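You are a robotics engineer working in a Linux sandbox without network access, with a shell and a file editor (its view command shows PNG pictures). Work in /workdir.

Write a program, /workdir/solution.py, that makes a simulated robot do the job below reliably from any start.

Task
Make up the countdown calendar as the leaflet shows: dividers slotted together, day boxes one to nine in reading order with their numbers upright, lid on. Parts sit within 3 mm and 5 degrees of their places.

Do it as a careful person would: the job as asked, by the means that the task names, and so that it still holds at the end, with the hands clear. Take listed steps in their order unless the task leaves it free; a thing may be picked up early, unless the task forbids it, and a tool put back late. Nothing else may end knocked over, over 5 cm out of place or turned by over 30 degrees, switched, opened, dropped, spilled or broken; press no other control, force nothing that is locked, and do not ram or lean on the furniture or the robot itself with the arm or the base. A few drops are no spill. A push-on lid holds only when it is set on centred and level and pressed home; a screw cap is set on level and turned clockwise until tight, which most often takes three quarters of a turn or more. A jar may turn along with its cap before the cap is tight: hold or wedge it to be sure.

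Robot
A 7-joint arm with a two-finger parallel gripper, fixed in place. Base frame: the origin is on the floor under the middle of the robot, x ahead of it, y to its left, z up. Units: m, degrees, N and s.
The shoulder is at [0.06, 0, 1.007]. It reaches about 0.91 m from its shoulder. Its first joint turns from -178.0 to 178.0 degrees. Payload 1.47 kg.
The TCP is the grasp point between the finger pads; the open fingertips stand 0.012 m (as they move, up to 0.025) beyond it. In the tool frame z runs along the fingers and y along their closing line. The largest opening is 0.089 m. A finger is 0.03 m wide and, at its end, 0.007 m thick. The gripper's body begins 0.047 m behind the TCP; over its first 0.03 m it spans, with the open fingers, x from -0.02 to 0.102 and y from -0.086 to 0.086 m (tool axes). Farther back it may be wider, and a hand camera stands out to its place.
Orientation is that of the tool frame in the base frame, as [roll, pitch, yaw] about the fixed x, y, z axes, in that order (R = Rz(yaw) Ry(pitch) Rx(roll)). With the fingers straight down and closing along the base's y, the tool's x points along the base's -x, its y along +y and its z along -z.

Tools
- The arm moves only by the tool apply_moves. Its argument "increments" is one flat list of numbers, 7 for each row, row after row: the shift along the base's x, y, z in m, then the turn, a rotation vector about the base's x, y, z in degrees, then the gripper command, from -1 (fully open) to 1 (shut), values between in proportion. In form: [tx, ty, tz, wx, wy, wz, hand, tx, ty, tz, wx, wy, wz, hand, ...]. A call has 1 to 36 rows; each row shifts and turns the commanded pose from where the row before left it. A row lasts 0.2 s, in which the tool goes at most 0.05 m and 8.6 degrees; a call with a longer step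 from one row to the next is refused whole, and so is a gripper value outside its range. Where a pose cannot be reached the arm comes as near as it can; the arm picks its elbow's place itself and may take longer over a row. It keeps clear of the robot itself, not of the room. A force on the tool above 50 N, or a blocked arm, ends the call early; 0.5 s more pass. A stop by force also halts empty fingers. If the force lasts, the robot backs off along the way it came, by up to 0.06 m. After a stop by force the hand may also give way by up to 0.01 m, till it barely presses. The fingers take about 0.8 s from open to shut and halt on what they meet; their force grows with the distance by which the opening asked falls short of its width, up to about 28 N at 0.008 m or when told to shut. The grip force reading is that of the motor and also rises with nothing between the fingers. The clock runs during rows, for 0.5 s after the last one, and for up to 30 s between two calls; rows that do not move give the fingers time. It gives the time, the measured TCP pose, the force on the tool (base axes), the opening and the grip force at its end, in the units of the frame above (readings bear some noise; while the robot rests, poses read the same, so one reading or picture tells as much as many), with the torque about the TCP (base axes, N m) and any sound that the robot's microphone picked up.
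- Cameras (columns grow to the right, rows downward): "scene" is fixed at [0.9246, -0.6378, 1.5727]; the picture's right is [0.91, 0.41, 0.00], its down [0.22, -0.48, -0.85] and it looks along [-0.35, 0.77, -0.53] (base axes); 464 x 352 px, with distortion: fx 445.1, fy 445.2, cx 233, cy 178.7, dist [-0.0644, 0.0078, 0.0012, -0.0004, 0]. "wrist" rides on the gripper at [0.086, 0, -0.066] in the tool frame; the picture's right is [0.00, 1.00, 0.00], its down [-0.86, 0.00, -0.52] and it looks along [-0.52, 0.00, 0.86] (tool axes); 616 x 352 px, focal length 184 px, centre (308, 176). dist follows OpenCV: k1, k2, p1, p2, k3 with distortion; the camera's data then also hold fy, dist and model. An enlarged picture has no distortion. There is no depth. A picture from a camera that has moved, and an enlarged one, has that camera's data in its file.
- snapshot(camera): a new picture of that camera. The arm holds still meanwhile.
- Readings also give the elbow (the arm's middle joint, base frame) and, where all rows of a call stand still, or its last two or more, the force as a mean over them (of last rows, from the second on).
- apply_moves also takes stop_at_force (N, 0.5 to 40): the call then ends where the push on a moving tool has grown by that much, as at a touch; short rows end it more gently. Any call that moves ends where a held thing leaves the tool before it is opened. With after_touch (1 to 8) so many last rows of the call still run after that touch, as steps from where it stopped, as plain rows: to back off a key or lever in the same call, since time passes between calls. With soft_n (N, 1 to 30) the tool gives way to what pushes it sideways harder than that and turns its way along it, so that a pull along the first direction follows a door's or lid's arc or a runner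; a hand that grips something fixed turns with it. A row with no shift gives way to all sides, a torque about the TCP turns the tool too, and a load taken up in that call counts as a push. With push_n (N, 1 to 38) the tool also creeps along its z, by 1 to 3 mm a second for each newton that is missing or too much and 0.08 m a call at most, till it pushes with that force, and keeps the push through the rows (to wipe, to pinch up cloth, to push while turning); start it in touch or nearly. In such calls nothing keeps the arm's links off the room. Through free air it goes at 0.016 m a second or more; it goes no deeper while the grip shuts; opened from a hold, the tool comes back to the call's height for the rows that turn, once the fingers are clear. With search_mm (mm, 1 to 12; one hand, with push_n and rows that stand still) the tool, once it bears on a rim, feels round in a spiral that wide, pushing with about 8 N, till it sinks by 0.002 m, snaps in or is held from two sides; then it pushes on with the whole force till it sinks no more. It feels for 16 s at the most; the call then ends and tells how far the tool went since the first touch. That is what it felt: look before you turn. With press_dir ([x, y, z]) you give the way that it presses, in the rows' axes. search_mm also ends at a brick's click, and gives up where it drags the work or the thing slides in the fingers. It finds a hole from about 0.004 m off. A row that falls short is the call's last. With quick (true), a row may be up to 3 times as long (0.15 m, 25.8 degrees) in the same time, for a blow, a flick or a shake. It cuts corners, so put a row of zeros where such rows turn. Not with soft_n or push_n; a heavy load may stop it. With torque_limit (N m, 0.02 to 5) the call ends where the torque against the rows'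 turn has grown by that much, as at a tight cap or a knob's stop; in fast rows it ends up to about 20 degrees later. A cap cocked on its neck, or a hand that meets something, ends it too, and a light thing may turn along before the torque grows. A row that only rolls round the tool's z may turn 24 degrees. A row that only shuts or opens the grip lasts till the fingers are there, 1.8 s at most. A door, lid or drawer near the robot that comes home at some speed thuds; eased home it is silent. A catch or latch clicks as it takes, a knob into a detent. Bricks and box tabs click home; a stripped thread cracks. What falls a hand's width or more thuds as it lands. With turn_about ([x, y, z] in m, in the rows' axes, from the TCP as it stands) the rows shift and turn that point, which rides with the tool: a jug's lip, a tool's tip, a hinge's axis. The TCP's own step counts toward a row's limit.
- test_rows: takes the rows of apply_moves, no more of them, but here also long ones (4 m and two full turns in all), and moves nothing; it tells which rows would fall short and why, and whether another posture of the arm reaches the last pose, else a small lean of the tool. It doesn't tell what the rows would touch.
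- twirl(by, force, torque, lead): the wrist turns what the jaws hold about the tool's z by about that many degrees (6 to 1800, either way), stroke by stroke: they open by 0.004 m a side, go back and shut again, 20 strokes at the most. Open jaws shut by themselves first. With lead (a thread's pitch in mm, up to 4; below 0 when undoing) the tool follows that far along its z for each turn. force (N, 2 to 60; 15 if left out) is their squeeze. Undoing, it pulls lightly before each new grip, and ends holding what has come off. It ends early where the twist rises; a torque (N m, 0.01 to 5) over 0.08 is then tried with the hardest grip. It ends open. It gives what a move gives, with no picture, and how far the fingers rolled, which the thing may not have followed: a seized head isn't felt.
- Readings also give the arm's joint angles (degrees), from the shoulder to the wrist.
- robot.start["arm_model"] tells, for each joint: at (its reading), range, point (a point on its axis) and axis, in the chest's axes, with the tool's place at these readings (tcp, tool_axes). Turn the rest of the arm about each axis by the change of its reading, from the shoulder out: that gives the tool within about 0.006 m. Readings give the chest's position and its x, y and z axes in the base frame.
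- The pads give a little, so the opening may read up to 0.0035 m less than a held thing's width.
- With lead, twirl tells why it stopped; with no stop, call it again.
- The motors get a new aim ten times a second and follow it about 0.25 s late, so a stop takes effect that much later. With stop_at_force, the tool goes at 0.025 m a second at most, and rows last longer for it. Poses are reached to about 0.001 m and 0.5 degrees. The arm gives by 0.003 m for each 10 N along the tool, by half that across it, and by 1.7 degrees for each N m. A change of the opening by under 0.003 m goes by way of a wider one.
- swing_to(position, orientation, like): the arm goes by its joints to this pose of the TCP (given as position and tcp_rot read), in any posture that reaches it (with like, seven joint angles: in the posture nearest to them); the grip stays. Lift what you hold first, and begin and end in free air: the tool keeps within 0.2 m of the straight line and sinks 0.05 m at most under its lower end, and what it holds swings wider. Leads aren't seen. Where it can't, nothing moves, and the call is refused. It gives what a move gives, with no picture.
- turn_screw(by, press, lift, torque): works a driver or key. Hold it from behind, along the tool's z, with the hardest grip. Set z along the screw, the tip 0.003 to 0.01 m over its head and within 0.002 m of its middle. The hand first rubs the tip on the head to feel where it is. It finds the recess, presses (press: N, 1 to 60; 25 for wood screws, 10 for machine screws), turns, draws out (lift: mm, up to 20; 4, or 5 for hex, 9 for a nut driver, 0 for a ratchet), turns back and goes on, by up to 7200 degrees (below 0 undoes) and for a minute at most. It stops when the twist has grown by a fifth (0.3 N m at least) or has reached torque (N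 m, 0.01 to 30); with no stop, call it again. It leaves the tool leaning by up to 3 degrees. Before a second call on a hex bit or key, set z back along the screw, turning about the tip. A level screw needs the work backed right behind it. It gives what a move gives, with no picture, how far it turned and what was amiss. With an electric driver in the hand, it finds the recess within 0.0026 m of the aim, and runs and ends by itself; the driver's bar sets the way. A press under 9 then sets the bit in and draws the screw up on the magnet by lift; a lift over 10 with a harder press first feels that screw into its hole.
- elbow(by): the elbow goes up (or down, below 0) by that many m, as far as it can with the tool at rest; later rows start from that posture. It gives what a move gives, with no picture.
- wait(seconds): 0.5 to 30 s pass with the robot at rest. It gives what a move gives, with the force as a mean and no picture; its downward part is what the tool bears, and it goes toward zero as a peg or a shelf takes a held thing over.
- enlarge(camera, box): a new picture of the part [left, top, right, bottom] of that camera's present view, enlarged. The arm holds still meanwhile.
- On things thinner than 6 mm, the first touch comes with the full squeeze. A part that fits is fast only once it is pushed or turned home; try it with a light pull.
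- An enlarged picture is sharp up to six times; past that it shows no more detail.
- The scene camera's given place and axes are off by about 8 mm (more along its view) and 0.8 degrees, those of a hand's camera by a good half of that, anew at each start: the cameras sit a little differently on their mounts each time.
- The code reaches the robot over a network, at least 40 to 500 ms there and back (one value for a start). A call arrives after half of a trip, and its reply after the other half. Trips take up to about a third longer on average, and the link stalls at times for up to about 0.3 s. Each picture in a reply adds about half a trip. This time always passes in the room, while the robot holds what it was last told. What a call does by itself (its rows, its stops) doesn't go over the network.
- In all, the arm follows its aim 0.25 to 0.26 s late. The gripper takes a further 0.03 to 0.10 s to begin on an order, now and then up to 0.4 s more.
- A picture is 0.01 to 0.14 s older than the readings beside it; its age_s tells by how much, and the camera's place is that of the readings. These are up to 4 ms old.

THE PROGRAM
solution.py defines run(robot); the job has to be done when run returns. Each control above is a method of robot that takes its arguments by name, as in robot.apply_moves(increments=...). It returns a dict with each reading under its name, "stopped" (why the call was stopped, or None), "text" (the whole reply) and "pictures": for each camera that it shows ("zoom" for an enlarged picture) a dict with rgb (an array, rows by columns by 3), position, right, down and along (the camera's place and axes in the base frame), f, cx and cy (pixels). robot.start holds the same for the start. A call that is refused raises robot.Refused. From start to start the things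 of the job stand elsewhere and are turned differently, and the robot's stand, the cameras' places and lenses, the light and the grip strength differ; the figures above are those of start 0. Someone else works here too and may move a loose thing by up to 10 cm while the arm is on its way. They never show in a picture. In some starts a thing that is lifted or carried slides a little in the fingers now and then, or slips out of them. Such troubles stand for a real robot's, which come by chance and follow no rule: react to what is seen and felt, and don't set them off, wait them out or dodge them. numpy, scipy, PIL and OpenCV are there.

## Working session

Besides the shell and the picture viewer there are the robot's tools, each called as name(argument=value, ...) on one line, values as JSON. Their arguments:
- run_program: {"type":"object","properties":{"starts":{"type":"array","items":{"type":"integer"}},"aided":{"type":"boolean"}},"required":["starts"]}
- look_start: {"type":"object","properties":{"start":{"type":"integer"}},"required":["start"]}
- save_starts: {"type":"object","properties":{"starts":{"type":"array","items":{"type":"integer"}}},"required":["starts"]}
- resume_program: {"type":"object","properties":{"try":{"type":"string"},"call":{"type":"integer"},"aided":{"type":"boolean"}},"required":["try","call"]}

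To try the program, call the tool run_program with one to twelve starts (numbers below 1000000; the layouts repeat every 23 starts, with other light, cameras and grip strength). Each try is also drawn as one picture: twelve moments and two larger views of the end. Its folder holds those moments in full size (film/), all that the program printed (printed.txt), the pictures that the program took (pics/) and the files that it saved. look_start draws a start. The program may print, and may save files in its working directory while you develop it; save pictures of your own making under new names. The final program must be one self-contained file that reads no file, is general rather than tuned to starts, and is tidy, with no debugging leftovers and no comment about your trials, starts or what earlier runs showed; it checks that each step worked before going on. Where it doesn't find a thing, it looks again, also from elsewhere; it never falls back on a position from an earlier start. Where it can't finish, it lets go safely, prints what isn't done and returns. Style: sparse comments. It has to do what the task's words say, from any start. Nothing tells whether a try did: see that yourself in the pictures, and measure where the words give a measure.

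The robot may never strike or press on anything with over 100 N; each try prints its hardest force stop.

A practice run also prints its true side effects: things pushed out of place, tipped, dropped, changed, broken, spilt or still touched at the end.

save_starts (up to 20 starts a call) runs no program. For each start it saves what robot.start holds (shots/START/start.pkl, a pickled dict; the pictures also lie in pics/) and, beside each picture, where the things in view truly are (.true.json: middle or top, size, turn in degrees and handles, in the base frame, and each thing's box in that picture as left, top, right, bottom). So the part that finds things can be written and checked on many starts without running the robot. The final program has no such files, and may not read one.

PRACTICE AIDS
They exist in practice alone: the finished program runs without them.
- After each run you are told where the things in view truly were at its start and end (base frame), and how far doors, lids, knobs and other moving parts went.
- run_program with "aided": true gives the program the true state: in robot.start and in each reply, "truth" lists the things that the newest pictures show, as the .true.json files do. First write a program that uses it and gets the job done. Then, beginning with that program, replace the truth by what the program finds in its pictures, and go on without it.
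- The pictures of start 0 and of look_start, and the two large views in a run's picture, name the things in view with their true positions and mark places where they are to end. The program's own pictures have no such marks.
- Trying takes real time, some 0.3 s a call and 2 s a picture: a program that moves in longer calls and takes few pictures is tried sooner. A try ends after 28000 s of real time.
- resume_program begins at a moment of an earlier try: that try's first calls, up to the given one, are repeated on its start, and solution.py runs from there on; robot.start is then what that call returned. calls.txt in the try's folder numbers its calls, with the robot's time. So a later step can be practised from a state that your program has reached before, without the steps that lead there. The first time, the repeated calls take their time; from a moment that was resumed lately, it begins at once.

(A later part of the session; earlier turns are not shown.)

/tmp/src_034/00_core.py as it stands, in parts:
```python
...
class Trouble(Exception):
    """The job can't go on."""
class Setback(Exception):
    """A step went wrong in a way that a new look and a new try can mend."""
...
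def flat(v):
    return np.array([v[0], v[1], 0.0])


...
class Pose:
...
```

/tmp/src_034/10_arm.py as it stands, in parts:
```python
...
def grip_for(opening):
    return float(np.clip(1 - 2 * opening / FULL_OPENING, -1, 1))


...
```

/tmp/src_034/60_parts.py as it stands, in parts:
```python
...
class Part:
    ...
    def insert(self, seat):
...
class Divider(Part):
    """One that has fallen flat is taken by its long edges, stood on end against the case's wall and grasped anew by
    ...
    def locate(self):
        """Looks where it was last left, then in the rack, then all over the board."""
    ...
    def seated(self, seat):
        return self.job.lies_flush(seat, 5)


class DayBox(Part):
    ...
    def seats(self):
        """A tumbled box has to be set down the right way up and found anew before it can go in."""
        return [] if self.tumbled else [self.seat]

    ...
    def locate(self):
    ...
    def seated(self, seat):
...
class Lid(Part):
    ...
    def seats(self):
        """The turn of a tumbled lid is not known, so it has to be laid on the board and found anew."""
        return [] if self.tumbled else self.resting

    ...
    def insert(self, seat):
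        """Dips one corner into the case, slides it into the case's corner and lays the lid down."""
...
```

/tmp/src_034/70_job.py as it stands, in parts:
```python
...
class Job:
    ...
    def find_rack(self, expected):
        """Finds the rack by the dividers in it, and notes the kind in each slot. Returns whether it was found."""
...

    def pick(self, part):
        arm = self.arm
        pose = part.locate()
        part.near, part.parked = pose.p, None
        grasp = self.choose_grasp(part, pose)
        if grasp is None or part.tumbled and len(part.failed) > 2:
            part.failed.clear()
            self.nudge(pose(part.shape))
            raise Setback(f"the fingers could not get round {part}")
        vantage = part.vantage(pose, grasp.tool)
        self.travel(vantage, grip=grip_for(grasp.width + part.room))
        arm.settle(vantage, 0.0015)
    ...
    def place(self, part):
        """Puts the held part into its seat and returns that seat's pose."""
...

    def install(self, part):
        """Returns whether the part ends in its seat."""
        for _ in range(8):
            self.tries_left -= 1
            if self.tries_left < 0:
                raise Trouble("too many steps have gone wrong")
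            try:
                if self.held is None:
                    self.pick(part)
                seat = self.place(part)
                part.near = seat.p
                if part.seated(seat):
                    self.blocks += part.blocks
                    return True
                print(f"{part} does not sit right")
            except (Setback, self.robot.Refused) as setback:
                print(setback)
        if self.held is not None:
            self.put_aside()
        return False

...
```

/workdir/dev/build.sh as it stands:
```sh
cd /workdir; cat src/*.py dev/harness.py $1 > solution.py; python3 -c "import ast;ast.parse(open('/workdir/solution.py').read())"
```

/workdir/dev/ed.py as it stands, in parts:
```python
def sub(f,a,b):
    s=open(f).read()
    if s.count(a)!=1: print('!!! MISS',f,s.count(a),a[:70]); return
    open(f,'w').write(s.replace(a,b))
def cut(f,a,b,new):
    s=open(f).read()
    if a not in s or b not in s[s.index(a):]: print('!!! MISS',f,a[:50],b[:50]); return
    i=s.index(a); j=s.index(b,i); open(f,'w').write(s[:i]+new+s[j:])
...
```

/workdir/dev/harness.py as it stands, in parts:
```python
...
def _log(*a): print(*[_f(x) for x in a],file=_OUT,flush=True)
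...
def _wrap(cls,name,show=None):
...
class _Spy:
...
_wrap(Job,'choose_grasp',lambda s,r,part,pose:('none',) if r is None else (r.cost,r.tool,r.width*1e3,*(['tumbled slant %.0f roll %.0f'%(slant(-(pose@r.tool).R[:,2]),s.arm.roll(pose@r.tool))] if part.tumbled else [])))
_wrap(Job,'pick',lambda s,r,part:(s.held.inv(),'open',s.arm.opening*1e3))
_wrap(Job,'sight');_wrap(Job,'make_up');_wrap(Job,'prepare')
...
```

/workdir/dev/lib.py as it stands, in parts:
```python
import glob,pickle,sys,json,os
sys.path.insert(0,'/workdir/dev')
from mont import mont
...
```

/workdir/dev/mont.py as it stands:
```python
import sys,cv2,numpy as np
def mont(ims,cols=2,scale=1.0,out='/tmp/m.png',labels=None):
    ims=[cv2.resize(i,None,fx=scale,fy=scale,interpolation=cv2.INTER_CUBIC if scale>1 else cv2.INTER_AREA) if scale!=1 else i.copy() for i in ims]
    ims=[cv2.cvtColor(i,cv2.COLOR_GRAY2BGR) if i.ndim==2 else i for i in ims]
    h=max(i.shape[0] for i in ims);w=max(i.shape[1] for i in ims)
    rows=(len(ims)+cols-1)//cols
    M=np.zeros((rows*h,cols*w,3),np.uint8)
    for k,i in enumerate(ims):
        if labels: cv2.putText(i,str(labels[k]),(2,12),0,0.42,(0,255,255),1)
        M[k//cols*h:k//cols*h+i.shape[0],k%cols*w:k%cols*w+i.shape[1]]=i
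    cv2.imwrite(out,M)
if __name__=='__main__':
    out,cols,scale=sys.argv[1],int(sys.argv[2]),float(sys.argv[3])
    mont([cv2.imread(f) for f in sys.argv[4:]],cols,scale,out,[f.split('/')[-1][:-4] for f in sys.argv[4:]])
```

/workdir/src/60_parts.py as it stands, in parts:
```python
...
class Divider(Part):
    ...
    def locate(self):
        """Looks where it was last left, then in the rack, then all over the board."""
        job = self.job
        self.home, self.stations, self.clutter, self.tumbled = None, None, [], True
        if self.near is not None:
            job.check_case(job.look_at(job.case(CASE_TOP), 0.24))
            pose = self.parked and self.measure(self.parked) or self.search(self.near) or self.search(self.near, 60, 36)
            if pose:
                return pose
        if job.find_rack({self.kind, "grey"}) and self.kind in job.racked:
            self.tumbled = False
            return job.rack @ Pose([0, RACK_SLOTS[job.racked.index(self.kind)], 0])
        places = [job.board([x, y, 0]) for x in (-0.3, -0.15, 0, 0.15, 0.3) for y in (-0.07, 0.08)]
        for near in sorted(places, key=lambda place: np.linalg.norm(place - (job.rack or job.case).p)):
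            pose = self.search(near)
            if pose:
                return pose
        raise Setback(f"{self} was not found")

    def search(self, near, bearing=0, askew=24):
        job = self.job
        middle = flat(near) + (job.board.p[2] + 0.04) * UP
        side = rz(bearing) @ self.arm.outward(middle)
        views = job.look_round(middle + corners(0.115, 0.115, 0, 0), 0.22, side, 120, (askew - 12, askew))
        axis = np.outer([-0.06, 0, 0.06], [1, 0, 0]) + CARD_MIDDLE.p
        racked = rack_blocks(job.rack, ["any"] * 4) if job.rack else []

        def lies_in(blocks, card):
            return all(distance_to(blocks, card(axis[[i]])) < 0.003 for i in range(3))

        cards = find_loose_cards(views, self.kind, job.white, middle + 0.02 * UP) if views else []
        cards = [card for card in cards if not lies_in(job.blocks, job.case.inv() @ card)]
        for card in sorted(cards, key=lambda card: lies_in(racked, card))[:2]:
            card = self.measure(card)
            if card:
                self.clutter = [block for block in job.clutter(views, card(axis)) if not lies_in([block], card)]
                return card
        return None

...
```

```bash
cd /workdir && python3 -c "
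import sys,glob,cv2; sys.path.insert(0,'dev')
from mont import mont
fs=[f for r in (38,39,40) for f in sorted(glob.glob('runs/0%d_start101/pics/*.png'%r))[-2:]]
mont([cv2.imread(f) for f in fs],2,1.0,labels=[f[5:8]+f[-16:] for f in fs])"; cat src/10_arm.py
```

```text
FULL_OPENING = 0.089
SHUT = 1.0


def grip_for(opening):
    return float(np.clip(1 - 2 * opening / FULL_OPENING, -1, 1))


def fingertip(opening):
    """How far the fingertips stand beyond the TCP."""
    return 0.0255 - 0.0135 * (opening / FULL_OPENING) ** 2.2


def hand_blocks(opening):
    """One half of the gripper as blocks in the tool frame: fingertip, finger, linkage and body."""
    half, tip = opening / 2, fingertip(opening)
    return np.array([((-0.015, half, tip - 0.034), (0.015, half + 0.007, tip)),
                     ((-0.015, half, tip - 0.060), (0.015, half + 0.014, tip - 0.018)),
                     ((-0.017, 0.0, -0.08), (0.017, half + 0.028, tip - 0.041)),
                     ((-0.023, 0.0, -0.15), (0.023, 0.088, -0.041))])


def hand_points(opening):
    """Points all over the gripper and its camera, in the tool frame."""
    housings = [((0.0, 0.0, -0.10), (0.104, 0.05, -0.047)), ((-0.055, 0.0, -0.25), (0.055, 0.055, -0.085))]
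    points = []
    for (low, high), n in zip([*hand_blocks(opening), *housings], (5, 4, 4, 4, 4, 3)):
        points.append(np.stack(np.meshgrid(*np.linspace(low, high, n).T), -1).reshape(-1, 3))
    points = np.vstack(points)
    return np.vstack([points, points * [1, -1, 1]])


HAND = hand_points(0.02)


def hidden_by_hand(view, points):
    """Which of these points the fingers or the gripper's body may hide."""
    eye = view.tool.inv()(view.cam.p)
    rays = view.tool.inv()(points) - eye
    rays = np.where(np.abs(rays) < 1e-9, 1e-9, rays)
    hidden = np.zeros(len(rays), bool)
    for block in hand_blocks(view.opening) + np.outer([-1, 1], [0.002, 0.0013, 0.001]):
        for side in (1, -1):
            t = (block * [1, side, 1] - eye)[:, None] / rays
            enter, leave = t.min(0).max(1), t.max(0).min(1)
            hidden |= (enter < leave) & (enter < 1) & (leave > 0)
    return hidden


def step(a, b):
    """The shift and the turn from one pose to another."""
    return np.r_[b.p - a.p, rotvec(b.R @ a.R.T)]


def pairs(items):
    return zip(items, items[1:])


class Arm:
    """Keeps the commanded pose and turns pose goals into rows."""
    UPPER_ARM, FOREARM, FOREARM_SKEW, WRIST_BACK, WRIST_SIDE = 0.2977, 0.3511, 0.2225, 0.247, 0.076
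    STRETCH, ROLL_LIMIT = 0.641, 158.0
    FELL_SHORT = "the arm fell short"

    def __init__(self, robot):
        self.robot = robot
        model = robot.start["arm_model"]
        self.shoulder = np.array(robot.start["chest position"]) + model["point"][1]
        self.take(robot.start)
        self.aim = self.pose
        self.grip = grip_for(self.opening)
        told = View(robot.start["pictures"]["wrist"]).told
        self.told_mount = self.pose.inv() @ told
        self.mount = self.told_mount
        self.wide = robot.start["pictures"]["wrist"]
        self.trespass = lambda pose: 0.0

    def take(self, reading):
        self.reading = reading
        self.pose = Pose(reading["position"], Rotation.from_euler("xyz", reading["tcp_rot"], degrees=True).as_matrix())
        self.opening = reading["opening"]
        self.stopped = reading["stopped"]
        return reading

    def posture(self, pose):
        """With the elbow up: the distance from shoulder to wrist, the wrist's bend and the last joint's angle."""
        z = pose.R[:, 2]
        flange = pose.p - self.WRIST_BACK * z - self.shoulder
        forearm = unit(flat(flange)) - 0.5 * UP
        for _ in range(4):
            side = unit(forearm - (forearm @ z) * z)
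            wrist = flange - self.WRIST_SIDE * side
            stretch = np.linalg.norm(wrist)
            cosine = (self.FOREARM ** 2 + stretch ** 2 - self.UPPER_ARM ** 2) / (2 * self.FOREARM * stretch)
            pitch = np.arcsin(wrist[2] / stretch) - np.arccos(min(cosine, 1)) - self.FOREARM_SKEW
            forearm = unit(flat(wrist)) * np.cos(pitch) + UP * np.sin(pitch)
        return stretch, np.degrees(np.arccos(forearm @ z)), -heading(pose.R.T @ side)

    def roll(self, pose):
        return self.posture(pose)[2]

    @property
    def present_roll(self):
        joint = self.reading["joint angles"][6]
        return joint + wrap(self.roll(self.aim) - joint)

    @property
    def wrist_flipped(self):
        return self.reading["joint angles"][5] < 0

    def reaches(self, pose, roll_limit=ROLL_LIMIT):
        stretch, bend, roll = self.posture(pose)
        return 0.21 <= stretch <= self.STRETCH and bend >= 22 and abs(roll) <= roll_limit

    def outward(self, point):
        return unit(flat(point - self.shoulder))

    def nearest_reached(self, pose):
        shifts = sorted(np.arange(-0.25, 0.1, 0.01), key=abs)
        return next(filter(self.reaches, (pose.moved(shift * self.outward(pose.p)) for shift in shifts)), pose)

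    def viewpoint(self, points, eyes, lowest):
        """A pose within reach and above lowest([pose]) that shows the points from one of the eyes, given with costs."""
        middle = points.mean(0)
        out, now = self.outward(middle), self.present_roll
        options = []
        for roll in range(-150, 151, 30):
            for lean in (-15, 0, 12, 24, 36, 48):
                R = hand_pose(middle, heading(out) - 180 - roll, -lean * np.cross(UP, out)).R
                for cost, eye in eyes:
                    askew = np.degrees(np.arccos(unit(middle - eye) @ R @ unit([-0.25, 0, 1])))
                    cost = cost + 0.4 * askew + 0.3 * abs(lean) + 0.04 * abs(roll - now)
                    options.append((cost, Pose(eye - R @ self.mount.p, R)))
        frame = View(self.wide)
        frame.opening = self.opening
        for _, pose in sorted(options, key=lambda option: option[0]):
            frame.tool, frame.cam = pose, pose @ self.mount
            if pose.p[2] >= lowest([pose]) and self.reaches(pose) and frame.inside(frame.project(points), 4).all():
                if not hidden_by_hand(frame, points).any() and not self.trespass(pose):
                    return pose
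        return None

    def path_to(self, goal, speed, spin):
        """Poses from the aim to the goal, bowed to stay within reach and turning the way that the last joint allows."""
        (yaw, lean), (last_yaw, last_lean) = hand_angles(self.aim), hand_angles(goal)
        start, end = self.aim.p - self.shoulder, goal.p - self.shoulder
        swing = wrap(heading(end) - heading(start))
        rough = swing - (self.roll(goal) - self.present_roll) if abs(self.roll(goal)) < self.ROLL_LIMIT + 10 else 0
        change = rough + wrap(last_yaw - yaw - rough)
        # A lean that is the same at both ends turns with the hand, so that what it holds stays level.
        carry = change if np.linalg.norm(rz(change) @ lean - last_lean) < 6 else swing

        def poses(steps, bulge):
            path = []
            for t in np.arange(steps + 1) / steps:
                p = start + t * (end - start) + bulge * np.sin(np.pi * t) * unit(unit(flat(start)) + unit(flat(end)))
                ahead = wrap(heading(p) - heading(start) - t * swing)
                path.append(hand_pose(self.shoulder + p, yaw + t * change + ahead,
                                      rz(t * carry + ahead) @ (lean + t * (rz(-carry) @ last_lean - lean))))
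            return path

        def faults(bulge):
            return sum(100 * self.trespass(pose) + (not self.reaches(pose, 180)) for pose in poses(12, bulge))

        far = np.linalg.norm(flat(end - start)) > 0.05 or abs(change) > 20
        bulge = min((0, -0.03, 0.03, -0.06, 0.06, -0.1, 0.1, -0.15, 0.15, 0.22, 0.3), key=faults) if far else 0
        longest = np.linalg.norm([step(a, b).reshape(2, 3) for a, b in pairs(poses(12, bulge))], axis=2).max(0)
        rows = 12 * max(longest / [speed, spin])
        return poses(max(int(np.ceil(rows)), 1), bulge)

    def move(self, goal=None, speed=0.045, spin=8.0, grip=None, rest=0, **options):
        """Returns False if the move was stopped or fell short."""
        if grip is not None:
            self.grip = grip
        poses = [self.aim] if goal is None else self.path_to(goal, speed, spin)
        poses += [poses[-1]] * rest
        rows = [[*step(a, b), self.grip] for a, b in pairs(poses)]
        for i in range(0, len(rows), 36):
            self.take(self.robot.apply_moves(increments=np.ravel(rows[i:i + 36]).tolist(), **options))
            self.aim = poses[min(i + 36, len(rows))]
            if not self.stopped and not self.is_at(self.aim, 0.012, 4):
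                self.stopped = self.FELL_SHORT
            if self.stopped:
                self.aim = self.pose
                return False
        return True

    def is_at(self, goal, distance, angle):
        error = step(self.pose, goal)
        return np.linalg.norm(error[:3]) < distance and np.linalg.norm(error[3:]) < angle

    def swing(self, goal):
        """Goes to the goal by the joints, and arrives with the elbow up."""
        like = np.array([heading(goal.p - self.shoulder), 0, 0, 105, 0, 75, self.roll(goal)])
        angles = Rotation.from_matrix(goal.R).as_euler("xyz", degrees=True)
        self.take(self.robot.swing_to(position=goal.p.tolist(), orientation=angles.tolist(), like=like.tolist()))
        self.aim = self.pose

    def raise_elbow(self):
        wrist = self.pose.p - self.WRIST_BACK * self.pose.R[:, 2]
        if abs((self.reading["elbow"] - self.shoulder) @ np.cross(UP, self.outward(wrist))) > 0.07:
            self.take(self.robot.elbow(by=0.3))

    def settle(self, goal, tolerance=0.0007, **options):
        """Goes to the goal, then takes out what the readings show to be left."""
        arrived = self.move(goal, rest=1, **options)
        for _ in range(2):
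            error, askew = self.pose.p - goal.p, rotvec(self.pose.R @ goal.R.T)
            if not arrived or (np.abs(error).max() < tolerance and np.abs(askew).max() < 0.35):
                break
            self.aim = goal.moved(0.75 * error, 0.75 * askew)
            arrived = self.move(goal, rest=1, **options)
        return arrived

    def torque(self):
        return np.mean([self.take(self.robot.wait(seconds=0.5))["ft_torque"] for _ in range(3)], 0)

    def set_grip(self, grip):
        self.move(grip=grip, rest=1)

    def view(self, picture):
        view = View(picture)
        view.tool = Pose(self.pose.p, view.told.R @ self.told_mount.R.T)
        view.cam = view.tool @ self.mount
        view.opening = self.opening
        return view

    def look(self, points=None, margin=6):
        """A picture of the hand camera, enlarged round the points if there are any."""
        if points is not None:
            frame = View(self.wide)
            frame.cam = self.pose @ self.mount
            uv = frame.project(points)
            low, high = np.clip(uv.min(0) - margin, 0, frame.size), np.clip(uv.max(0) + margin, 0, frame.size)
            scale = max(((high - low) / frame.size).max(), 1 / 6)
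            if scale < 0.85:
                half = frame.size * scale / 2
                middle = np.clip((low + high) / 2, half, frame.size - half)
                box = [int(round(x)) for x in (*(middle - half), *(middle + half))]
                return self.view(self.robot.enlarge(camera="wrist", box=box)["pictures"]["zoom"])
        return self.view(self.robot.snapshot(camera="wrist")["pictures"]["wrist"])
```

View /tmp/m.png

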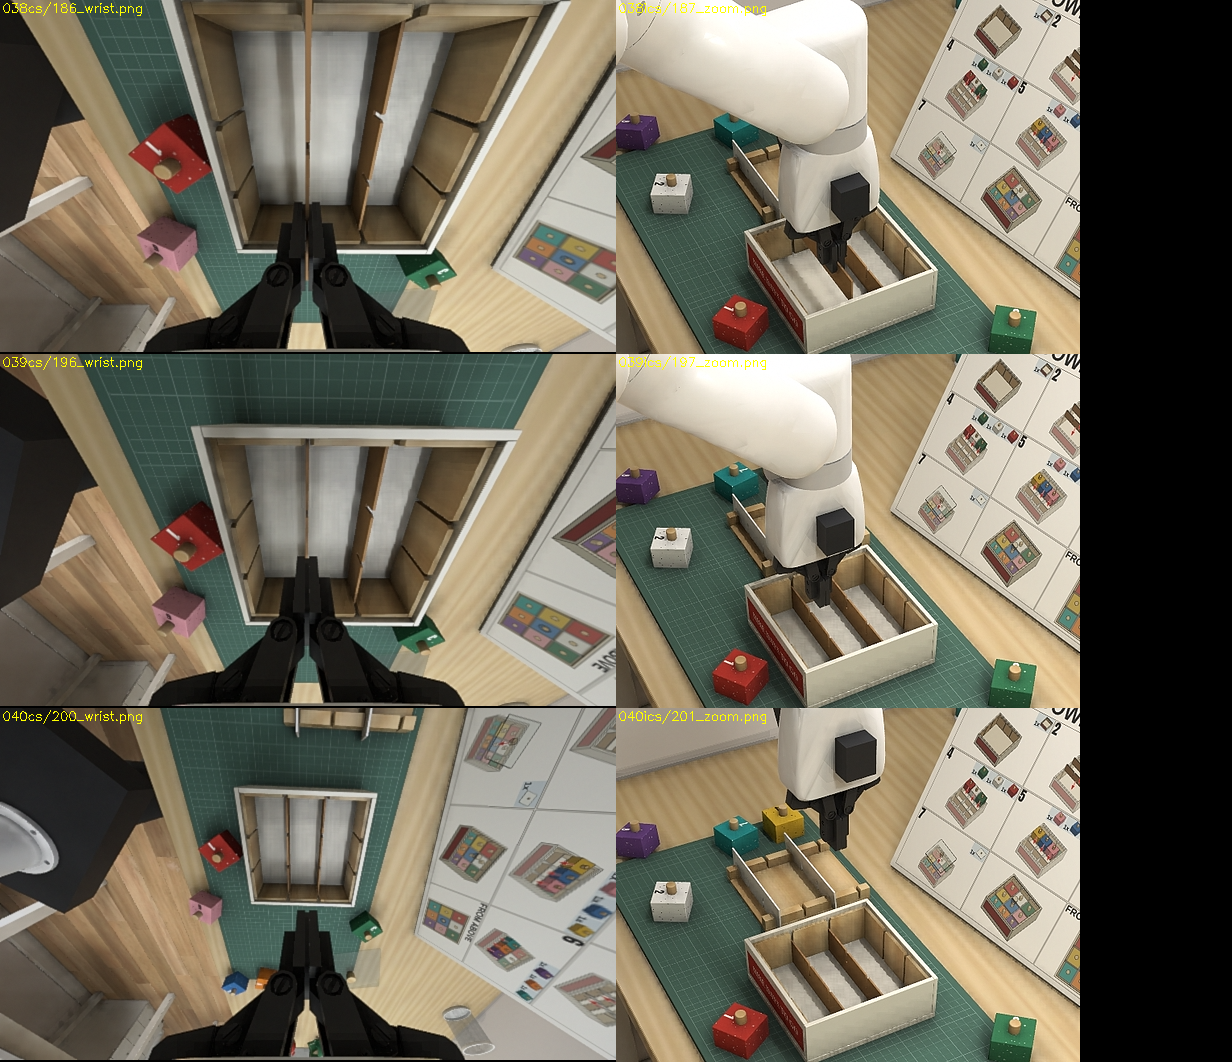

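```bash
cd /workdir && cat > solution.py <<'EOF'
def run(robot):
    print({k: robot.start.get(k) for k in ("opening", "position", "tcp_rot", "stopped", "contact_force", "mean force")})
EOF
```

```text
(no output)
```

resume_program(try="034_start101", call=149)

```text
start 101: the program ran to its end; ended at 287 s after 0 calls; force stops 0; side effects: none; picture: runs/041_start101/film.png
truly, at the start (base frame, m): calendar case middle [0.397, 0.355, 0.779], turned -45.0 degrees; divider middle [0.263, 0.525, 0.771], turned -45.0 degrees; divider middle [0.32, 0.582, 0.771], turned -45.0 degrees; divider middle [0.235, 0.497, 0.771], turned -45.0 degrees; divider middle [0.292, 0.554, 0.771], turned -45.0 degrees; day box middle [0.314, 0.254, 0.77], turned -102.0 degrees; day box middle [0.138, 0.449, 0.77], turned -75.0 degrees; day box middle [0.609, 0.329, 0.77], turned -177.0 degrees; day box middle [0.215, 0.665, 0.77], turned -133.0 degrees; day box middle [0.548, -0.035, 0.77], turned -10.0 degrees; day box middle [0.356, 0.129, 0.769], turned -151.0 degrees; day box middle [0.163, 0.612, 0.77], turned 148.0 degrees; day box middle [0.589, 0.039, 0.77], turned -61.0 degrees; day box middle [0.026, 0.569, 0.767], turned -92.0 degrees; calendar lid middle [0.729, 0.205, 0.76], turned 57.0 degrees; project board middle [0.383, 0.341, 0.744], turned -45.0 degrees
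truly, at the end (base frame, m): calendar case middle [0.398, 0.356, 0.779], turned -45.0 degrees; divider middle [0.415, 0.374, 0.773], turned -45.0 degrees; divider middle [0.38, 0.338, 0.773], turned -45.0 degrees; divider middle [0.237, 0.5, 0.771], turned -45.0 degrees; day box middle [0.314, 0.254, 0.77], turned -102.0 degrees; day box middle [0.138, 0.449, 0.77], turned -75.0 degrees; day box middle [0.609, 0.329, 0.77], turned -177.0 degrees; day box middle [0.548, -0.035, 0.77], turned -10.0 degrees; day box middle [0.356, 0.129, 0.769], turned -151.0 degrees; day box middle [0.163, 0.612, 0.77], turned 148.0 degrees; day box middle [0.589, 0.039, 0.77], turned -61.0 degrees; day box middle [0.026, 0.569, 0.767], turned -92.0 degrees; calendar lid middle [0.729, 0.205, 0.76], turned 57.0 degrees; project board middle [0.383, 0.341, 0.744], turned -45.0 degrees; card stand middle [0.28, 0.542, 0.758], turned -45.0 degrees; leaflet middle [0.61, 0.591, 0.873], turned -36.0 degrees
{'opening': 0.0054, 'position': [0.4022, 0.3184, 0.845], 'tcp_rot': [-179.8, 0.4, 135.1], 'stopped': None, 'contact_force': [0.5, -0.1, 0.4], 'mean force': [-0.14, -0.39, 0.19]}
```

resume_program(try="034_start101", call=152)

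```text
start 101: the program ran to its end; ended at 292 s after 0 calls; force stops 0; side effects: none; picture: runs/042_start101/film.png
truly, at the start (base frame, m): calendar case middle [0.397, 0.355, 0.779], turned -45.0 degrees; divider middle [0.263, 0.525, 0.771], turned -45.0 degrees; divider middle [0.32, 0.582, 0.771], turned -45.0 degrees; divider middle [0.235, 0.497, 0.771], turned -45.0 degrees; divider middle [0.292, 0.554, 0.771], turned -45.0 degrees; day box middle [0.314, 0.254, 0.77], turned -102.0 degrees; day box middle [0.138, 0.449, 0.77], turned -75.0 degrees; day box middle [0.609, 0.329, 0.77], turned -177.0 degrees; day box middle [0.215, 0.665, 0.77], turned -133.0 degrees; day box middle [0.548, -0.035, 0.77], turned -10.0 degrees; day box middle [0.356, 0.129, 0.769], turned -151.0 degrees; day box middle [0.163, 0.612, 0.77], turned 148.0 degrees; day box middle [0.589, 0.039, 0.77], turned -61.0 degrees; day box middle [0.026, 0.569, 0.767], turned -92.0 degrees; calendar lid middle [0.729, 0.205, 0.76], turned 57.0 degrees; project board middle [0.383, 0.341, 0.744], turned -45.0 degrees
truly, at the end (base frame, m): calendar case middle [0.398, 0.356, 0.779], turned -45.0 degrees; divider middle [0.415, 0.374, 0.773], turned -45.0 degrees; divider middle [0.38, 0.338, 0.773], turned -45.0 degrees; divider middle [0.237, 0.5, 0.771], turned -45.0 degrees; day box middle [0.314, 0.254, 0.77], turned -102.0 degrees; day box middle [0.138, 0.449, 0.77], turned -75.0 degrees; day box middle [0.609, 0.329, 0.77], turned -177.0 degrees; day box middle [0.548, -0.035, 0.77], turned -10.0 degrees; day box middle [0.356, 0.129, 0.769], turned -151.0 degrees; day box middle [0.163, 0.612, 0.77], turned 148.0 degrees; day box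 middle [0.589, 0.039, 0.77], turned -61.0 degrees; day box middle [0.026, 0.569, 0.767], turned -92.0 degrees; calendar lid middle [0.729, 0.205, 0.76], turned 57.0 degrees; project board middle [0.383, 0.341, 0.744], turned -45.0 degrees; card stand middle [0.28, 0.542, 0.758], turned -45.0 degrees; leaflet middle [0.61, 0.591, 0.873], turned -36.0 degrees
{'opening': 0.0001, 'position': [0.3801, 0.3379, 0.8817], 'tcp_rot': [-179.9, 0.1, 135.3], 'stopped': None, 'contact_force': [0.3, -0.2, 0.4], 'mean force': None}
```

resume_program(try="034_start101", call=154)

```text
start 101: the program ran to its end; ended at 295 s after 0 calls; force stops 0; side effects: none; picture: runs/043_start101/film.png
truly, at the start (base frame, m): calendar case middle [0.397, 0.355, 0.779], turned -45.0 degrees; divider middle [0.263, 0.525, 0.771], turned -45.0 degrees; divider middle [0.32, 0.582, 0.771], turned -45.0 degrees; divider middle [0.235, 0.497, 0.771], turned -45.0 degrees; divider middle [0.292, 0.554, 0.771], turned -45.0 degrees; day box middle [0.314, 0.254, 0.77], turned -102.0 degrees; day box middle [0.138, 0.449, 0.77], turned -75.0 degrees; day box middle [0.609, 0.329, 0.77], turned -177.0 degrees; day box middle [0.215, 0.665, 0.77], turned -133.0 degrees; day box middle [0.548, -0.035, 0.77], turned -10.0 degrees; day box middle [0.356, 0.129, 0.769], turned -151.0 degrees; day box middle [0.163, 0.612, 0.77], turned 148.0 degrees; day box middle [0.589, 0.039, 0.77], turned -61.0 degrees; day box middle [0.026, 0.569, 0.767], turned -92.0 degrees; calendar lid middle [0.729, 0.205, 0.76], turned 57.0 degrees; project board middle [0.383, 0.341, 0.744], turned -45.0 degrees
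truly, at the end (base frame, m): calendar case middle [0.398, 0.356, 0.779], turned -45.0 degrees; divider middle [0.415, 0.374, 0.773], turned -45.0 degrees; divider middle [0.38, 0.338, 0.773], turned -45.0 degrees; divider middle [0.237, 0.5, 0.771], turned -45.0 degrees; day box middle [0.314, 0.254, 0.77], turned -102.0 degrees; day box middle [0.138, 0.449, 0.77], turned -75.0 degrees; day box middle [0.609, 0.329, 0.77], turned -177.0 degrees; day box middle [0.548, -0.035, 0.77], turned -10.0 degrees; day box middle [0.356, 0.129, 0.769], turned -151.0 degrees; day box middle [0.163, 0.612, 0.77], turned 148.0 degrees; day box middle [0.589, 0.039, 0.77], turned -61.0 degrees; day box middle [0.026, 0.569, 0.767], turned -92.0 degrees; calendar lid middle [0.729, 0.205, 0.76], turned 57.0 degrees; project board middle [0.383, 0.341, 0.744], turned -45.0 degrees; card stand middle [0.28, 0.542, 0.758], turned -45.0 degrees; leaflet middle [0.61, 0.591, 0.873], turned -36.0 degrees
{'opening': 0.0001, 'position': [0.38, 0.339, 0.8511], 'tcp_rot': [-179.9, 0.0, 135.3], 'stopped': None, 'contact_force': [0.5, -0.1, 0.4], 'mean force': None}
```

```bash
cd /workdir && cat src/*.py > solution.py; for f in runs/*/log.txt; do grep -H -B3 -A1 "left the tool" $f | grep -v -e look_over | sed 's/^runs.//; s/.log.txt//' | cut -c1-170; done | tail -120; python3 -c "
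import cv2
im=cv2.imread('runs/034_start101/film.png')
a=cv2.resize(im[30:150,1060:1200],None,fx=4,fy=4,interpolation=cv2.INTER_CUBIC); b=cv2.resize(im[230:350,1060:1200],None,fx=4,fy=4,interpolation=cv2.INTER_CUBIC)
cv2.imwrite('/tmp/m.png',cv2.hconcat([a,b]))"
```

```text
019_start11- pick P(-0.0 2.0 27.2 y179.7 t0.2) open 13
019_start11:   !! 253 stopped in row 9: the held thing left the tool; the commanded pose is now the measured one open 0
019_start11-  sight RAISED Setback('the day box 2 slipped out of the fingers')
019_start27-  choose_grasp P(0.0 0.0 11.5 y0.0 t0.0)
019_start27-  confirm P(549.7 285.3 787.5 y-89.9 t0.0) ERR [-0.3 0.3 -0.5] yaw 0.1 tilt 0.0/0 sup 0.99 0.99 V11
019_start27-  pick RAISED Setback('the brown divider slipped out of the fingers')
019_start27:   !! 39 stopped in row 2: the held thing left the tool; the commanded pose is now the measured one open 0
019_start27-   find_rack P(569.5 285.0 787.5 y-90.0 t0.0) (grey None grey brown)
019_start5-  confirm P(356.5 476.7 787.7 y-45.2 t0.0) ERR [0.5 -0.3 -0.3] yaw -0.2 tilt 0.0/0 sup 0.99 0.99 V20
019_start5- pick P(0.0 -0.0 11.2 y-0.0 t0.2) open 2.1
019_start5-  sight RAISED Setback('the grey divider slipped out of the fingers')
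019_start5:   !! 151 stopped in row 1: the held thing left the tool; the commanded pose is now the measured one open 0
019_start5-   find_rack P(343.3 464.0 787.7 y-45.0 t0.0) (None None grey None)
019_start8-  confirm P(18.1 680.0 780.8 y-62.7 t0.2) ERR [0.0 0.1 1.0] yaw 0.3 tilt 0.2/0 sup 0.93 0.88 V28
019_start8- pick P(0.7 2.0 28.1 y-0.0 t0.0) open 12.8
019_start8-  sight RAISED Setback('the day box 2 slipped out of the fingers')
019_start8:   !! 227 stopped in row 2: the held thing left the tool; the commanded pose is now the measured one open 0
019_start8-  locate P(17.6 681.3 782.6 y-62.4 t0.4) ERR [-0.4 0.2 2.8] yaw -0.4 tilt 0.4/0 sup 0.84 V29
--
019_start8-  confirm P(83.3 773.5 780.9 y-6.4 t0.3) ERR [0.3 -0.5 1.1] yaw -0.4 tilt 0.3/0 sup 0.86 0.84 V65
019_start8- pick P(0.0 -1.5 31.1 y-90.0 t17.7) open 12.5
019_start8:   !! 540 stopped in row 4: the held thing left the tool; the commanded pose is now the measured one open 0
019_start8-   lower RAISED Setback('the day box 9 slipped out of the fingers')
021_start14-  choose_grasp 0 P(0.0 2.0 27.3 y0.0 t0.0) 12.8 
021_start14-  confirm P(449.4 76.4 781.1 y157.9 t0.7) ERR [0.3 -0.6 1.3] yaw -0.1 tilt 0.7/0 sup 0.90 0.70 V61
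021_start14- pick P(-0.9 2.0 28.5 y-0.0 t0.0) open 12.8
021_start14:   !! 164 stopped in row 10: the held thing left the tool; the commanded pose is now the measured one open 0
021_start14-   ~~ 164 heard: thud
021_start27-  choose_grasp 30 P(3.9 2.0 30.9 y180.0 t20.0) 12.8 
021_start27-  confirm P(326.1 38.1 777.6 y14.0 t10.5) ERR [-0.1 0.0 -0.1] yaw -0.0 tilt 10.5/11 sup 0.89 0.81 V11
021_start27- pick P(4.2 2.0 31.1 y179.9 t20.1) open 12.3
021_start27:   !! 38 stopped in row 7: the held thing left the tool; the commanded pose is now the measured one open 0
021_start27-setback the day box 5 slipped out of the fingers
023_start9-  confirm P(263.1 525.4 787.0 y-45.1 t0.0) ERR [0.1 0.4 -1.0] yaw -0.1 tilt 0.0/0 sup 0.95 0.96 V11
023_start9- pick P(0.2 -0.0 4.9 y-0.0 t0.3) open 2.2
023_start9-setback the brown divider slipped out of the fingers
023_start9:   !! 35 stopped in row 1: the held thing left the tool; the commanded pose is now the measured one open 0
023_start9-   find_rack P(277.3 538.8 787.0 y-45.5 t0.0) (grey brown grey brown)
024_start13-  choose_grasp 0 P(0.0 0.0 5.5 y0.0 t0.0) 2 
024_start13-  confirm P(293.5 555.1 788.5 y-44.9 t0.0) ERR [0.5 0.1 0.5] yaw 0.1 tilt 0.0/0 sup 0.93 0.94 V11
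024_start13- pick P(-0.2 -0.0 6.4 y0.0 t0.1) open 2.1
024_start13:   !! 37 stopped in row 5: the held thing left the tool; the commanded pose is now the measured one open 0
024_start13-== dropped brown 0.45 V12 below [428.0 424.1 748.5] (([-130.5 50.3 -21.5] 97) ([-215.3 66.0 -39.5] 4))
027_start50-  choose_grasp 0 P(0.0 0.0 5.5 y0.0 t0.0) 2
027_start50-  confirm P(509.8 284.9 787.6 y-89.8 t0.0) ERR [-0.2 -0.1 -0.4] yaw 0.2 tilt 0.0/0 sup 1.00 1.00 V17
027_start50- pick P(-0.6 -0.0 5.5 y0.0 t0.1) open 2
027_start50:   !! 123 stopped in row 9: the held thing left the tool; the commanded pose is now the measured one open 0.0001
027_start50-  sight RAISED Setback('the grey divider slipped out of the fingers')
028_start9-  locate P(367.7 411.8 750.2 y-86.8 t87.5) ERR [-0.2 -0.2 0.4] yaw 0.2 tilt 87.5/90 sup 0.87 V42 cpu14
028_start9-  choose_grasp 16.5 P(-15.0 -21.9 -17.0 y0.0 t90.0) 34 tumbled slant 2 roll -34
028_start9-  confirm P(367.7 411.8 750.2 y-86.8 t87.5) ERR [-0.2 -0.2 0.4] yaw 0.2 tilt 87.5/90 sup 0.67 0.87 V42
028_start9:   !! 221 stopped in row 3: the held thing left the tool; the commanded pose is now the measured one open 0.004
028_start9-  pick RAISED Setback('the grasp of the grey divider failed')
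--
028_start9-  locate P(384.1 412.9 750.0 y-86.8 t88.0) ERR [0.1 0.0 0.4] yaw 0.2 tilt 88.0/90 sup 0.81 V49 cpu14
028_start9-  choose_grasp 16.5 P(-15.0 -21.9 -17.0 y0.0 t90.0) 34 tumbled slant 2 roll -36
028_start9-  confirm P(384.1 412.9 750.0 y-86.8 t88.0) ERR [0.1 0.0 0.4] yaw 0.2 tilt 88.0/90 sup 0.49 0.81 V49
028_start9:   !! 249 stopped in row 1: the held thing left the tool; the commanded pose is now the measured one open 0
028_start9-  pick RAISED Setback('the grasp of the grey divider failed')
--
028_start9-  locate P(408.7 411.7 749.6 y-103.6 t89.1) ERR [0.2 -0.2 0.3] yaw 0.4 tilt 89.1/90 sup 0.85 V70 cpu14
028_start9-  choose_grasp 16.5 P(-15.0 -21.9 -17.0 y0.0 t90.0) 34 tumbled slant 1 roll -23
028_start9-  confirm P(408.7 411.7 749.6 y-103.6 t89.1) ERR [0.2 -0.2 0.3] yaw 0.4 tilt 89.1/90 sup 0.56 0.85 V70
028_start9:   !! 332 stopped in row 2: the held thing left the tool; the commanded pose is now the measured one open 0.0036
028_start9-  pick RAISED Setback('the grasp of the grey divider failed')
030_start14-  confirm P(511.7 204.5 832.8 y-140.5 t90.0) ERR [0.6 -0.5 -0.2] yaw 84.5 tilt 90.0/90 sup 0.89 0.88 V23
030_start14- pick P(-10.7 -0.0 7.3 y0.0 t25.1) open 2.3
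030_start14-  in hand ERR [-0.1 0.2 -0.2] yaw 83.7 tilt 90.0/90 V24
030_start14:   !! 105 stopped in row 22: the held thing left the tool; the commanded pose is now the measured one open 0.0003
030_start14-  sight RAISED Setback('the brown divider slipped out of the fingers')
030_start22-  confirm P(574.3 220.1 749.1 y0.1 t90.0) ERR [0.3 0.1 0.1] yaw -0.2 tilt 90.0/90 sup 0.50 0.85 V18
030_start22- pick P(49.4 -25.9 -17.0 y10.0 t90.0) open 34.1 cpu12
030_start22-  in hand ERR [-1.1 -3.3 11.5] yaw 4.9 tilt 90.0/74 V19
030_start22:   !! 68 stopped in row 1: the held thing left the tool; the commanded pose is now the measured one open 0.0002
030_start22-  put_aside RAISED Setback('the brown divider slipped out of the fingers')
031_start5-  pick RAISED Setback('the brown divider slipped out of the fingers')
031_start5-setback the brown divider slipped out of the fingers
031_start5-== brown divider call 40 view 12 t 73.4
031_start5:   !! 41 stopped in row 1: the held thing left the tool; the commanded pose is now the measured one open 0.0001
031_start5:   !! 43 stopped in row 2: the held thing left the tool; the commanded pose is now the measured one open 0.0001
031_start5-   locate RAISED Setback('a move was stopped: None')
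--
031_start5-  choose_grasp 0 P(0.0 0.0 10.5 y180.0 t0.0) 2 tumbled slant 0 roll -76
031_start5-  confirm P(329.6 448.0 788.2 y134.8 t0.2) ERR [0.6 0.1 0.2] yaw -0.2 tilt 0.2/0 sup 0.50 0.82 V18
031_start5- pick P(-0.3 -0.0 10.8 y180.0 t0.1) open 1.1 cpu11
031_start5:   !! 72 stopped in row 2: the held thing left the tool; the commanded pose is now the measured one open 0
031_start5-    measure ERR [0.6 -0.3 0.4] yaw -0.2 tilt 0.2/0 moved [-0.1 -0.2 0.2] sup 0.79 V25
032_start56-   choose_grasp 27 P(3.5 2.0 30.7 y0.0 t18.0) 12.8
032_start56-   confirm P(30.8 748.9 771.1 y-132.9 t0.1) ERR [-0.2 -0.1 -0.7] yaw 0.1 tilt 0.1/0 sup 0.94 0.88 V28
032_start56-  pick P(2.7 2.0 30.9 y0.3 t18.2) open 12.5
032_start56:   !! 236 stopped in row 20: the held thing left the tool; the commanded pose is now the measured one open 0
032_start56-   ~~ 236 heard: thud
--
032_start56-   confirm P(93.7 437.6 779.6 y-113.4 t0.5) ERR [-0.3 -0.3 -0.2] yaw -0.4 tilt 0.5/0 sup 0.93 0.87 V50
032_start56-  pick P(0.6 2.0 28.1 y0.1 t0.1) open 12.9
032_start56-   ~~ 362 heard: thud
032_start56:   !! 363 stopped in row 2: the held thing left the tool; the commanded pose is now the measured one open 0
032_start56-   sight RAISED Setback('day box 4 slipped out of the fingers') 
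--
032_start56-   choose_grasp 0 P(0.0 0.0 30.8 y135.0 t0.0) 22.8
032_start56-   confirm P(640.2 252.1 750.6 y71.1 t0.0) ERR [0.2 0.1 0.1] yaw 0.1 tilt 0.0/0 sup 0.90 0.81 V90
032_start56-  pick P(-0.4 0.4 30.1 y135.0 t0.0) open 22.4 cpu11
032_start56:   !! 642 stopped in row 2: the held thing left the tool; the commanded pose is now the measured one open 0
032_start56-   ~~ 642 heard: thud
--
032_start56-   choose_grasp 0 P(0.0 0.0 30.8 y135.0 t0.0) 22.8
032_start56-   confirm P(640.1 248.0 750.0 y71.3 t0.0) ERR [0.1 0.0 -0.5] yaw 0.3 tilt 0.0/0 sup 0.92 0.79 V98
032_start56-  pick P(-0.4 0.5 31.6 y134.6 t0.0) open 22.7 cpu8
032_start56:   !! 674 stopped in row 8: the held thing left the tool; the commanded pose is now the measured one open 0.0001
032_start56-   ~~ 674 heard: thud
032_start65-   lower bears: part P(-9.0 -199.5 3.1 y120.3 t0.6) F [0.3 0.3 1.5]
032_start65-   lower bears: part P(21.5 -214.2 16.4 y120.3 t0.5) F [-0.1 -0.1 2.3]
032_start65-   lower bears: part P(-15.7 -230.2 -0.3 y120.2 t0.7) F [-0.3 1.3 2.0]
032_start65:   !! 6101 stopped in row 4: the held thing left the tool; the commanded pose is now the measured one open 0
032_start65-    lower RAISED Setback('day box 5 slipped out of the fingers') 
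032_start66-   confirm P(316.6 258.8 779.9 y130.3 t0.9) ERR [-0.3 -0.3 0.1] yaw 0.3 tilt 0.9/0 sup 0.89 0.74 V43
032_start66-  pick P(0.1 2.3 27.8 y74.8 t0.2) open 12.6
032_start66-   sight RAISED Setback('day box 5 slipped out of the fingers') 
032_start66:   !! 343 stopped in row 1: the held thing left the tool; the commanded pose is now the measured one open 0
032_start66-   locate P(317.6 259.1 779.4 y124.5 t0.1) ERR [-0.4 0.1 -0.4] yaw 0.5 tilt 0.1/0 sup 0.79 V47
```

View /tmp/m.png

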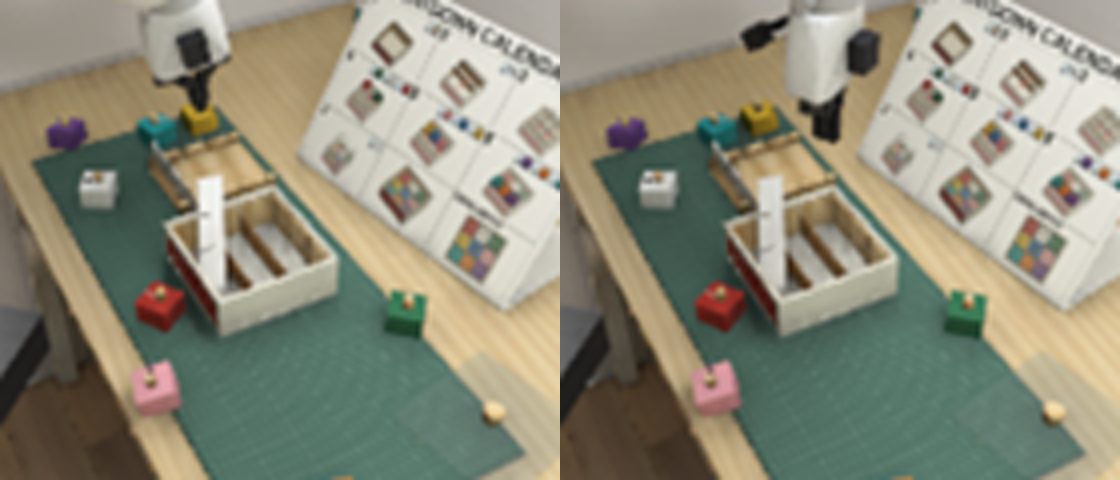

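```bash
cd /workdir && cat > /tmp/e.py <<'EOF'
import sys; sys.path.insert(0,'/workdir/dev')
from ed import *
sub(P,'''        """Looks where it was last left, then in the rack, then all over the board."""''',
'''        """Looks where it was last left, then in the rack, then all over the board. None if it is in its seat."""''')
sub(P,'''            if pose:
                return pose
        if job.find_rack({self.kind, "grey"}) and self.kind in job.racked:
            self.tumbled = False
''','''            if self.fell_home(pose):
                return None
            if pose:
                return pose
        stock = job.racked.count(self.kind) if job.find_rack({self.kind, "grey"}) else 0
        # One that is missing from the rack may lie in the case, in the way of the others.
        stray = stock < sum(part.name == self.name for part in job.undone) and self.search(job.case.p)
        if stray:
            return stray
        if stock:
            self.tumbled = False
''')
sub(P,'''    def search(self, near, bearing=0, askew=24):
''','''    def fell_home(self, found):
        """One in its seat is hard to see, so it is felt for there unless it was found astray nearby."""
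        seat = self.job.case @ self.seats[0]
        astray = found and 0.004 < np.linalg.norm(found(CARD_MIDDLE.p) - seat(CARD_MIDDLE.p)) < 0.12
        if astray and not self.failed or np.linalg.norm(flat(self.near - seat.p)) > 0.06:
            return False
        return any(self.seated(seat @ Pose([x, 0, 0])) for x in (0, 0.05, -0.05))

    def search(self, near, bearing=0, askew=24):
''')
sub(J,'''    def pick(self, part):
        arm = self.arm
        pose = part.locate()
''','''    def pick(self, part, pose):
        arm = self.arm
''')
cut(J,'''    def install(self, part):''','''            except (Setback, self.robot.Refused) as setback:''','''    def attempt(self, part):
        if self.held is None:
            pose = part.locate()
            if pose is None:
                return
            self.pick(part, pose)
        seat = self.place(part)
        part.near = seat.p
        if not part.seated(seat):
            raise Setback(f"{part} does not sit right")

    def install(self, part):
        """Returns whether the part ends in its seat."""
        for _ in range(8):
            self.tries_left -= 1
            if self.tries_left < 0:
                raise Trouble("too many steps have gone wrong")
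            try:
                self.attempt(part)
                self.blocks += part.blocks
                return True
''')
sub('/workdir/dev/harness.py',"_wrap(Job,'pick',lambda s,r,part:","_wrap(Divider,'fell_home',lambda s,r,f:(r,))\n_wrap(Job,'attempt')\n_wrap(Job,'pick',lambda s,r,*a:")
EOF
python3 /tmp/e.py; sed -n '/def attempt/,/def prepare/p' src/70_job.py; grep -h "divider" runs/02[89]_*/printed.txt runs/03[01]_*/printed.txt | sort | uniq -c | sort -rn | head -20
```

```text
    def attempt(self, part):
        if self.held is None:
            pose = part.locate()
            if pose is None:
                return
            self.pick(part, pose)
        seat = self.place(part)
        part.near = seat.p
        if not part.seated(seat):
            raise Setback(f"{part} does not sit right")

    def install(self, part):
        """Returns whether the part ends in its seat."""
        for _ in range(8):
            self.tries_left -= 1
            if self.tries_left < 0:
                raise Trouble("too many steps have gone wrong")
            try:
                self.attempt(part)
                self.blocks += part.blocks
                return True
            except (Setback, self.robot.Refused) as setback:
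                print(setback)
        if self.held is not None:
            self.put_aside()
        return False

    def prepare(self):
     34 brown divider True
     25 the fingers could not get round the brown divider
     24 the brown divider has to be grasped anew
      8 the grey divider cannot be reached where it lies
      8 the grasp of the grey divider failed
      8 the grasp of the brown divider failed
      8 the fingers met something on their way to the brown divider
      7 the grey divider has to be grasped anew
      6 grey divider True
      4 the brown divider slipped out of the fingers
      2 grey divider False
      2 brown divider False
      1 the fingers met something on their way to the grey divider
```

```bash
cd /workdir && cat > dev/x_slip.py <<'EOF'


_LEFT=[None,0.0]; _DONE=set()
_ga=_Spy.__getattr__
def _ga2(s,n):
    g=_ga(s,n)
    if n!='apply_moves': return g
    def h(**k):
        job=_JOB[0]
        if _LEFT[0] is None or job.held is None: return g(**k)
        rows=np.reshape(k['increments'],(-1,7)).copy()
        if len(rows)<=_LEFT[0]:
            _LEFT[0]-=len(rows); return g(**k)
        i=_LEFT[0]; _LEFT[0]=None
        rows=np.vstack([rows[:i+3],np.zeros((2,7))])[-36:]; rows[i:,6]=grip_for(job.grasp.width+0.006)
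        r=g(increments=rows.ravel().tolist())
        _log('   DROP',_CTX[-1],'hand at',job.case.inv()(np.array(r['position'])))
        r=dict(g(increments=[0,0,0,0,0,0,1]*3)); r['stopped']='the held thing left the tool'
        return r
    return h
_Spy.__getattr__=_ga2
def _mk(self):
    rng=np.random.default_rng(int(abs(self.robot.start['position'][0])*1e4)+_SEED)
    parts=_parts(self); self.undone=list(parts)
    for part in parts:
        _LEFT[0]=_when(part,rng); self.tries_left=7
        try: ok=self.install(part)
        except Trouble as e: ok=False; _log('XX FAILED',part.name,e)
        print('=>',part.name,ok)
        if not ok: return
        self.undone.remove(part)
Job.make_up=_mk
_SEED=1
def _parts(job): return [Divider(job,kind,side) for kind in ('brown','grey') for side in (1,-1)]
def _when(part,rng): return int(rng.integers(4,27))
EOF
sh dev/build.sh dev/x_slip.py
```

```text
(no output)
```

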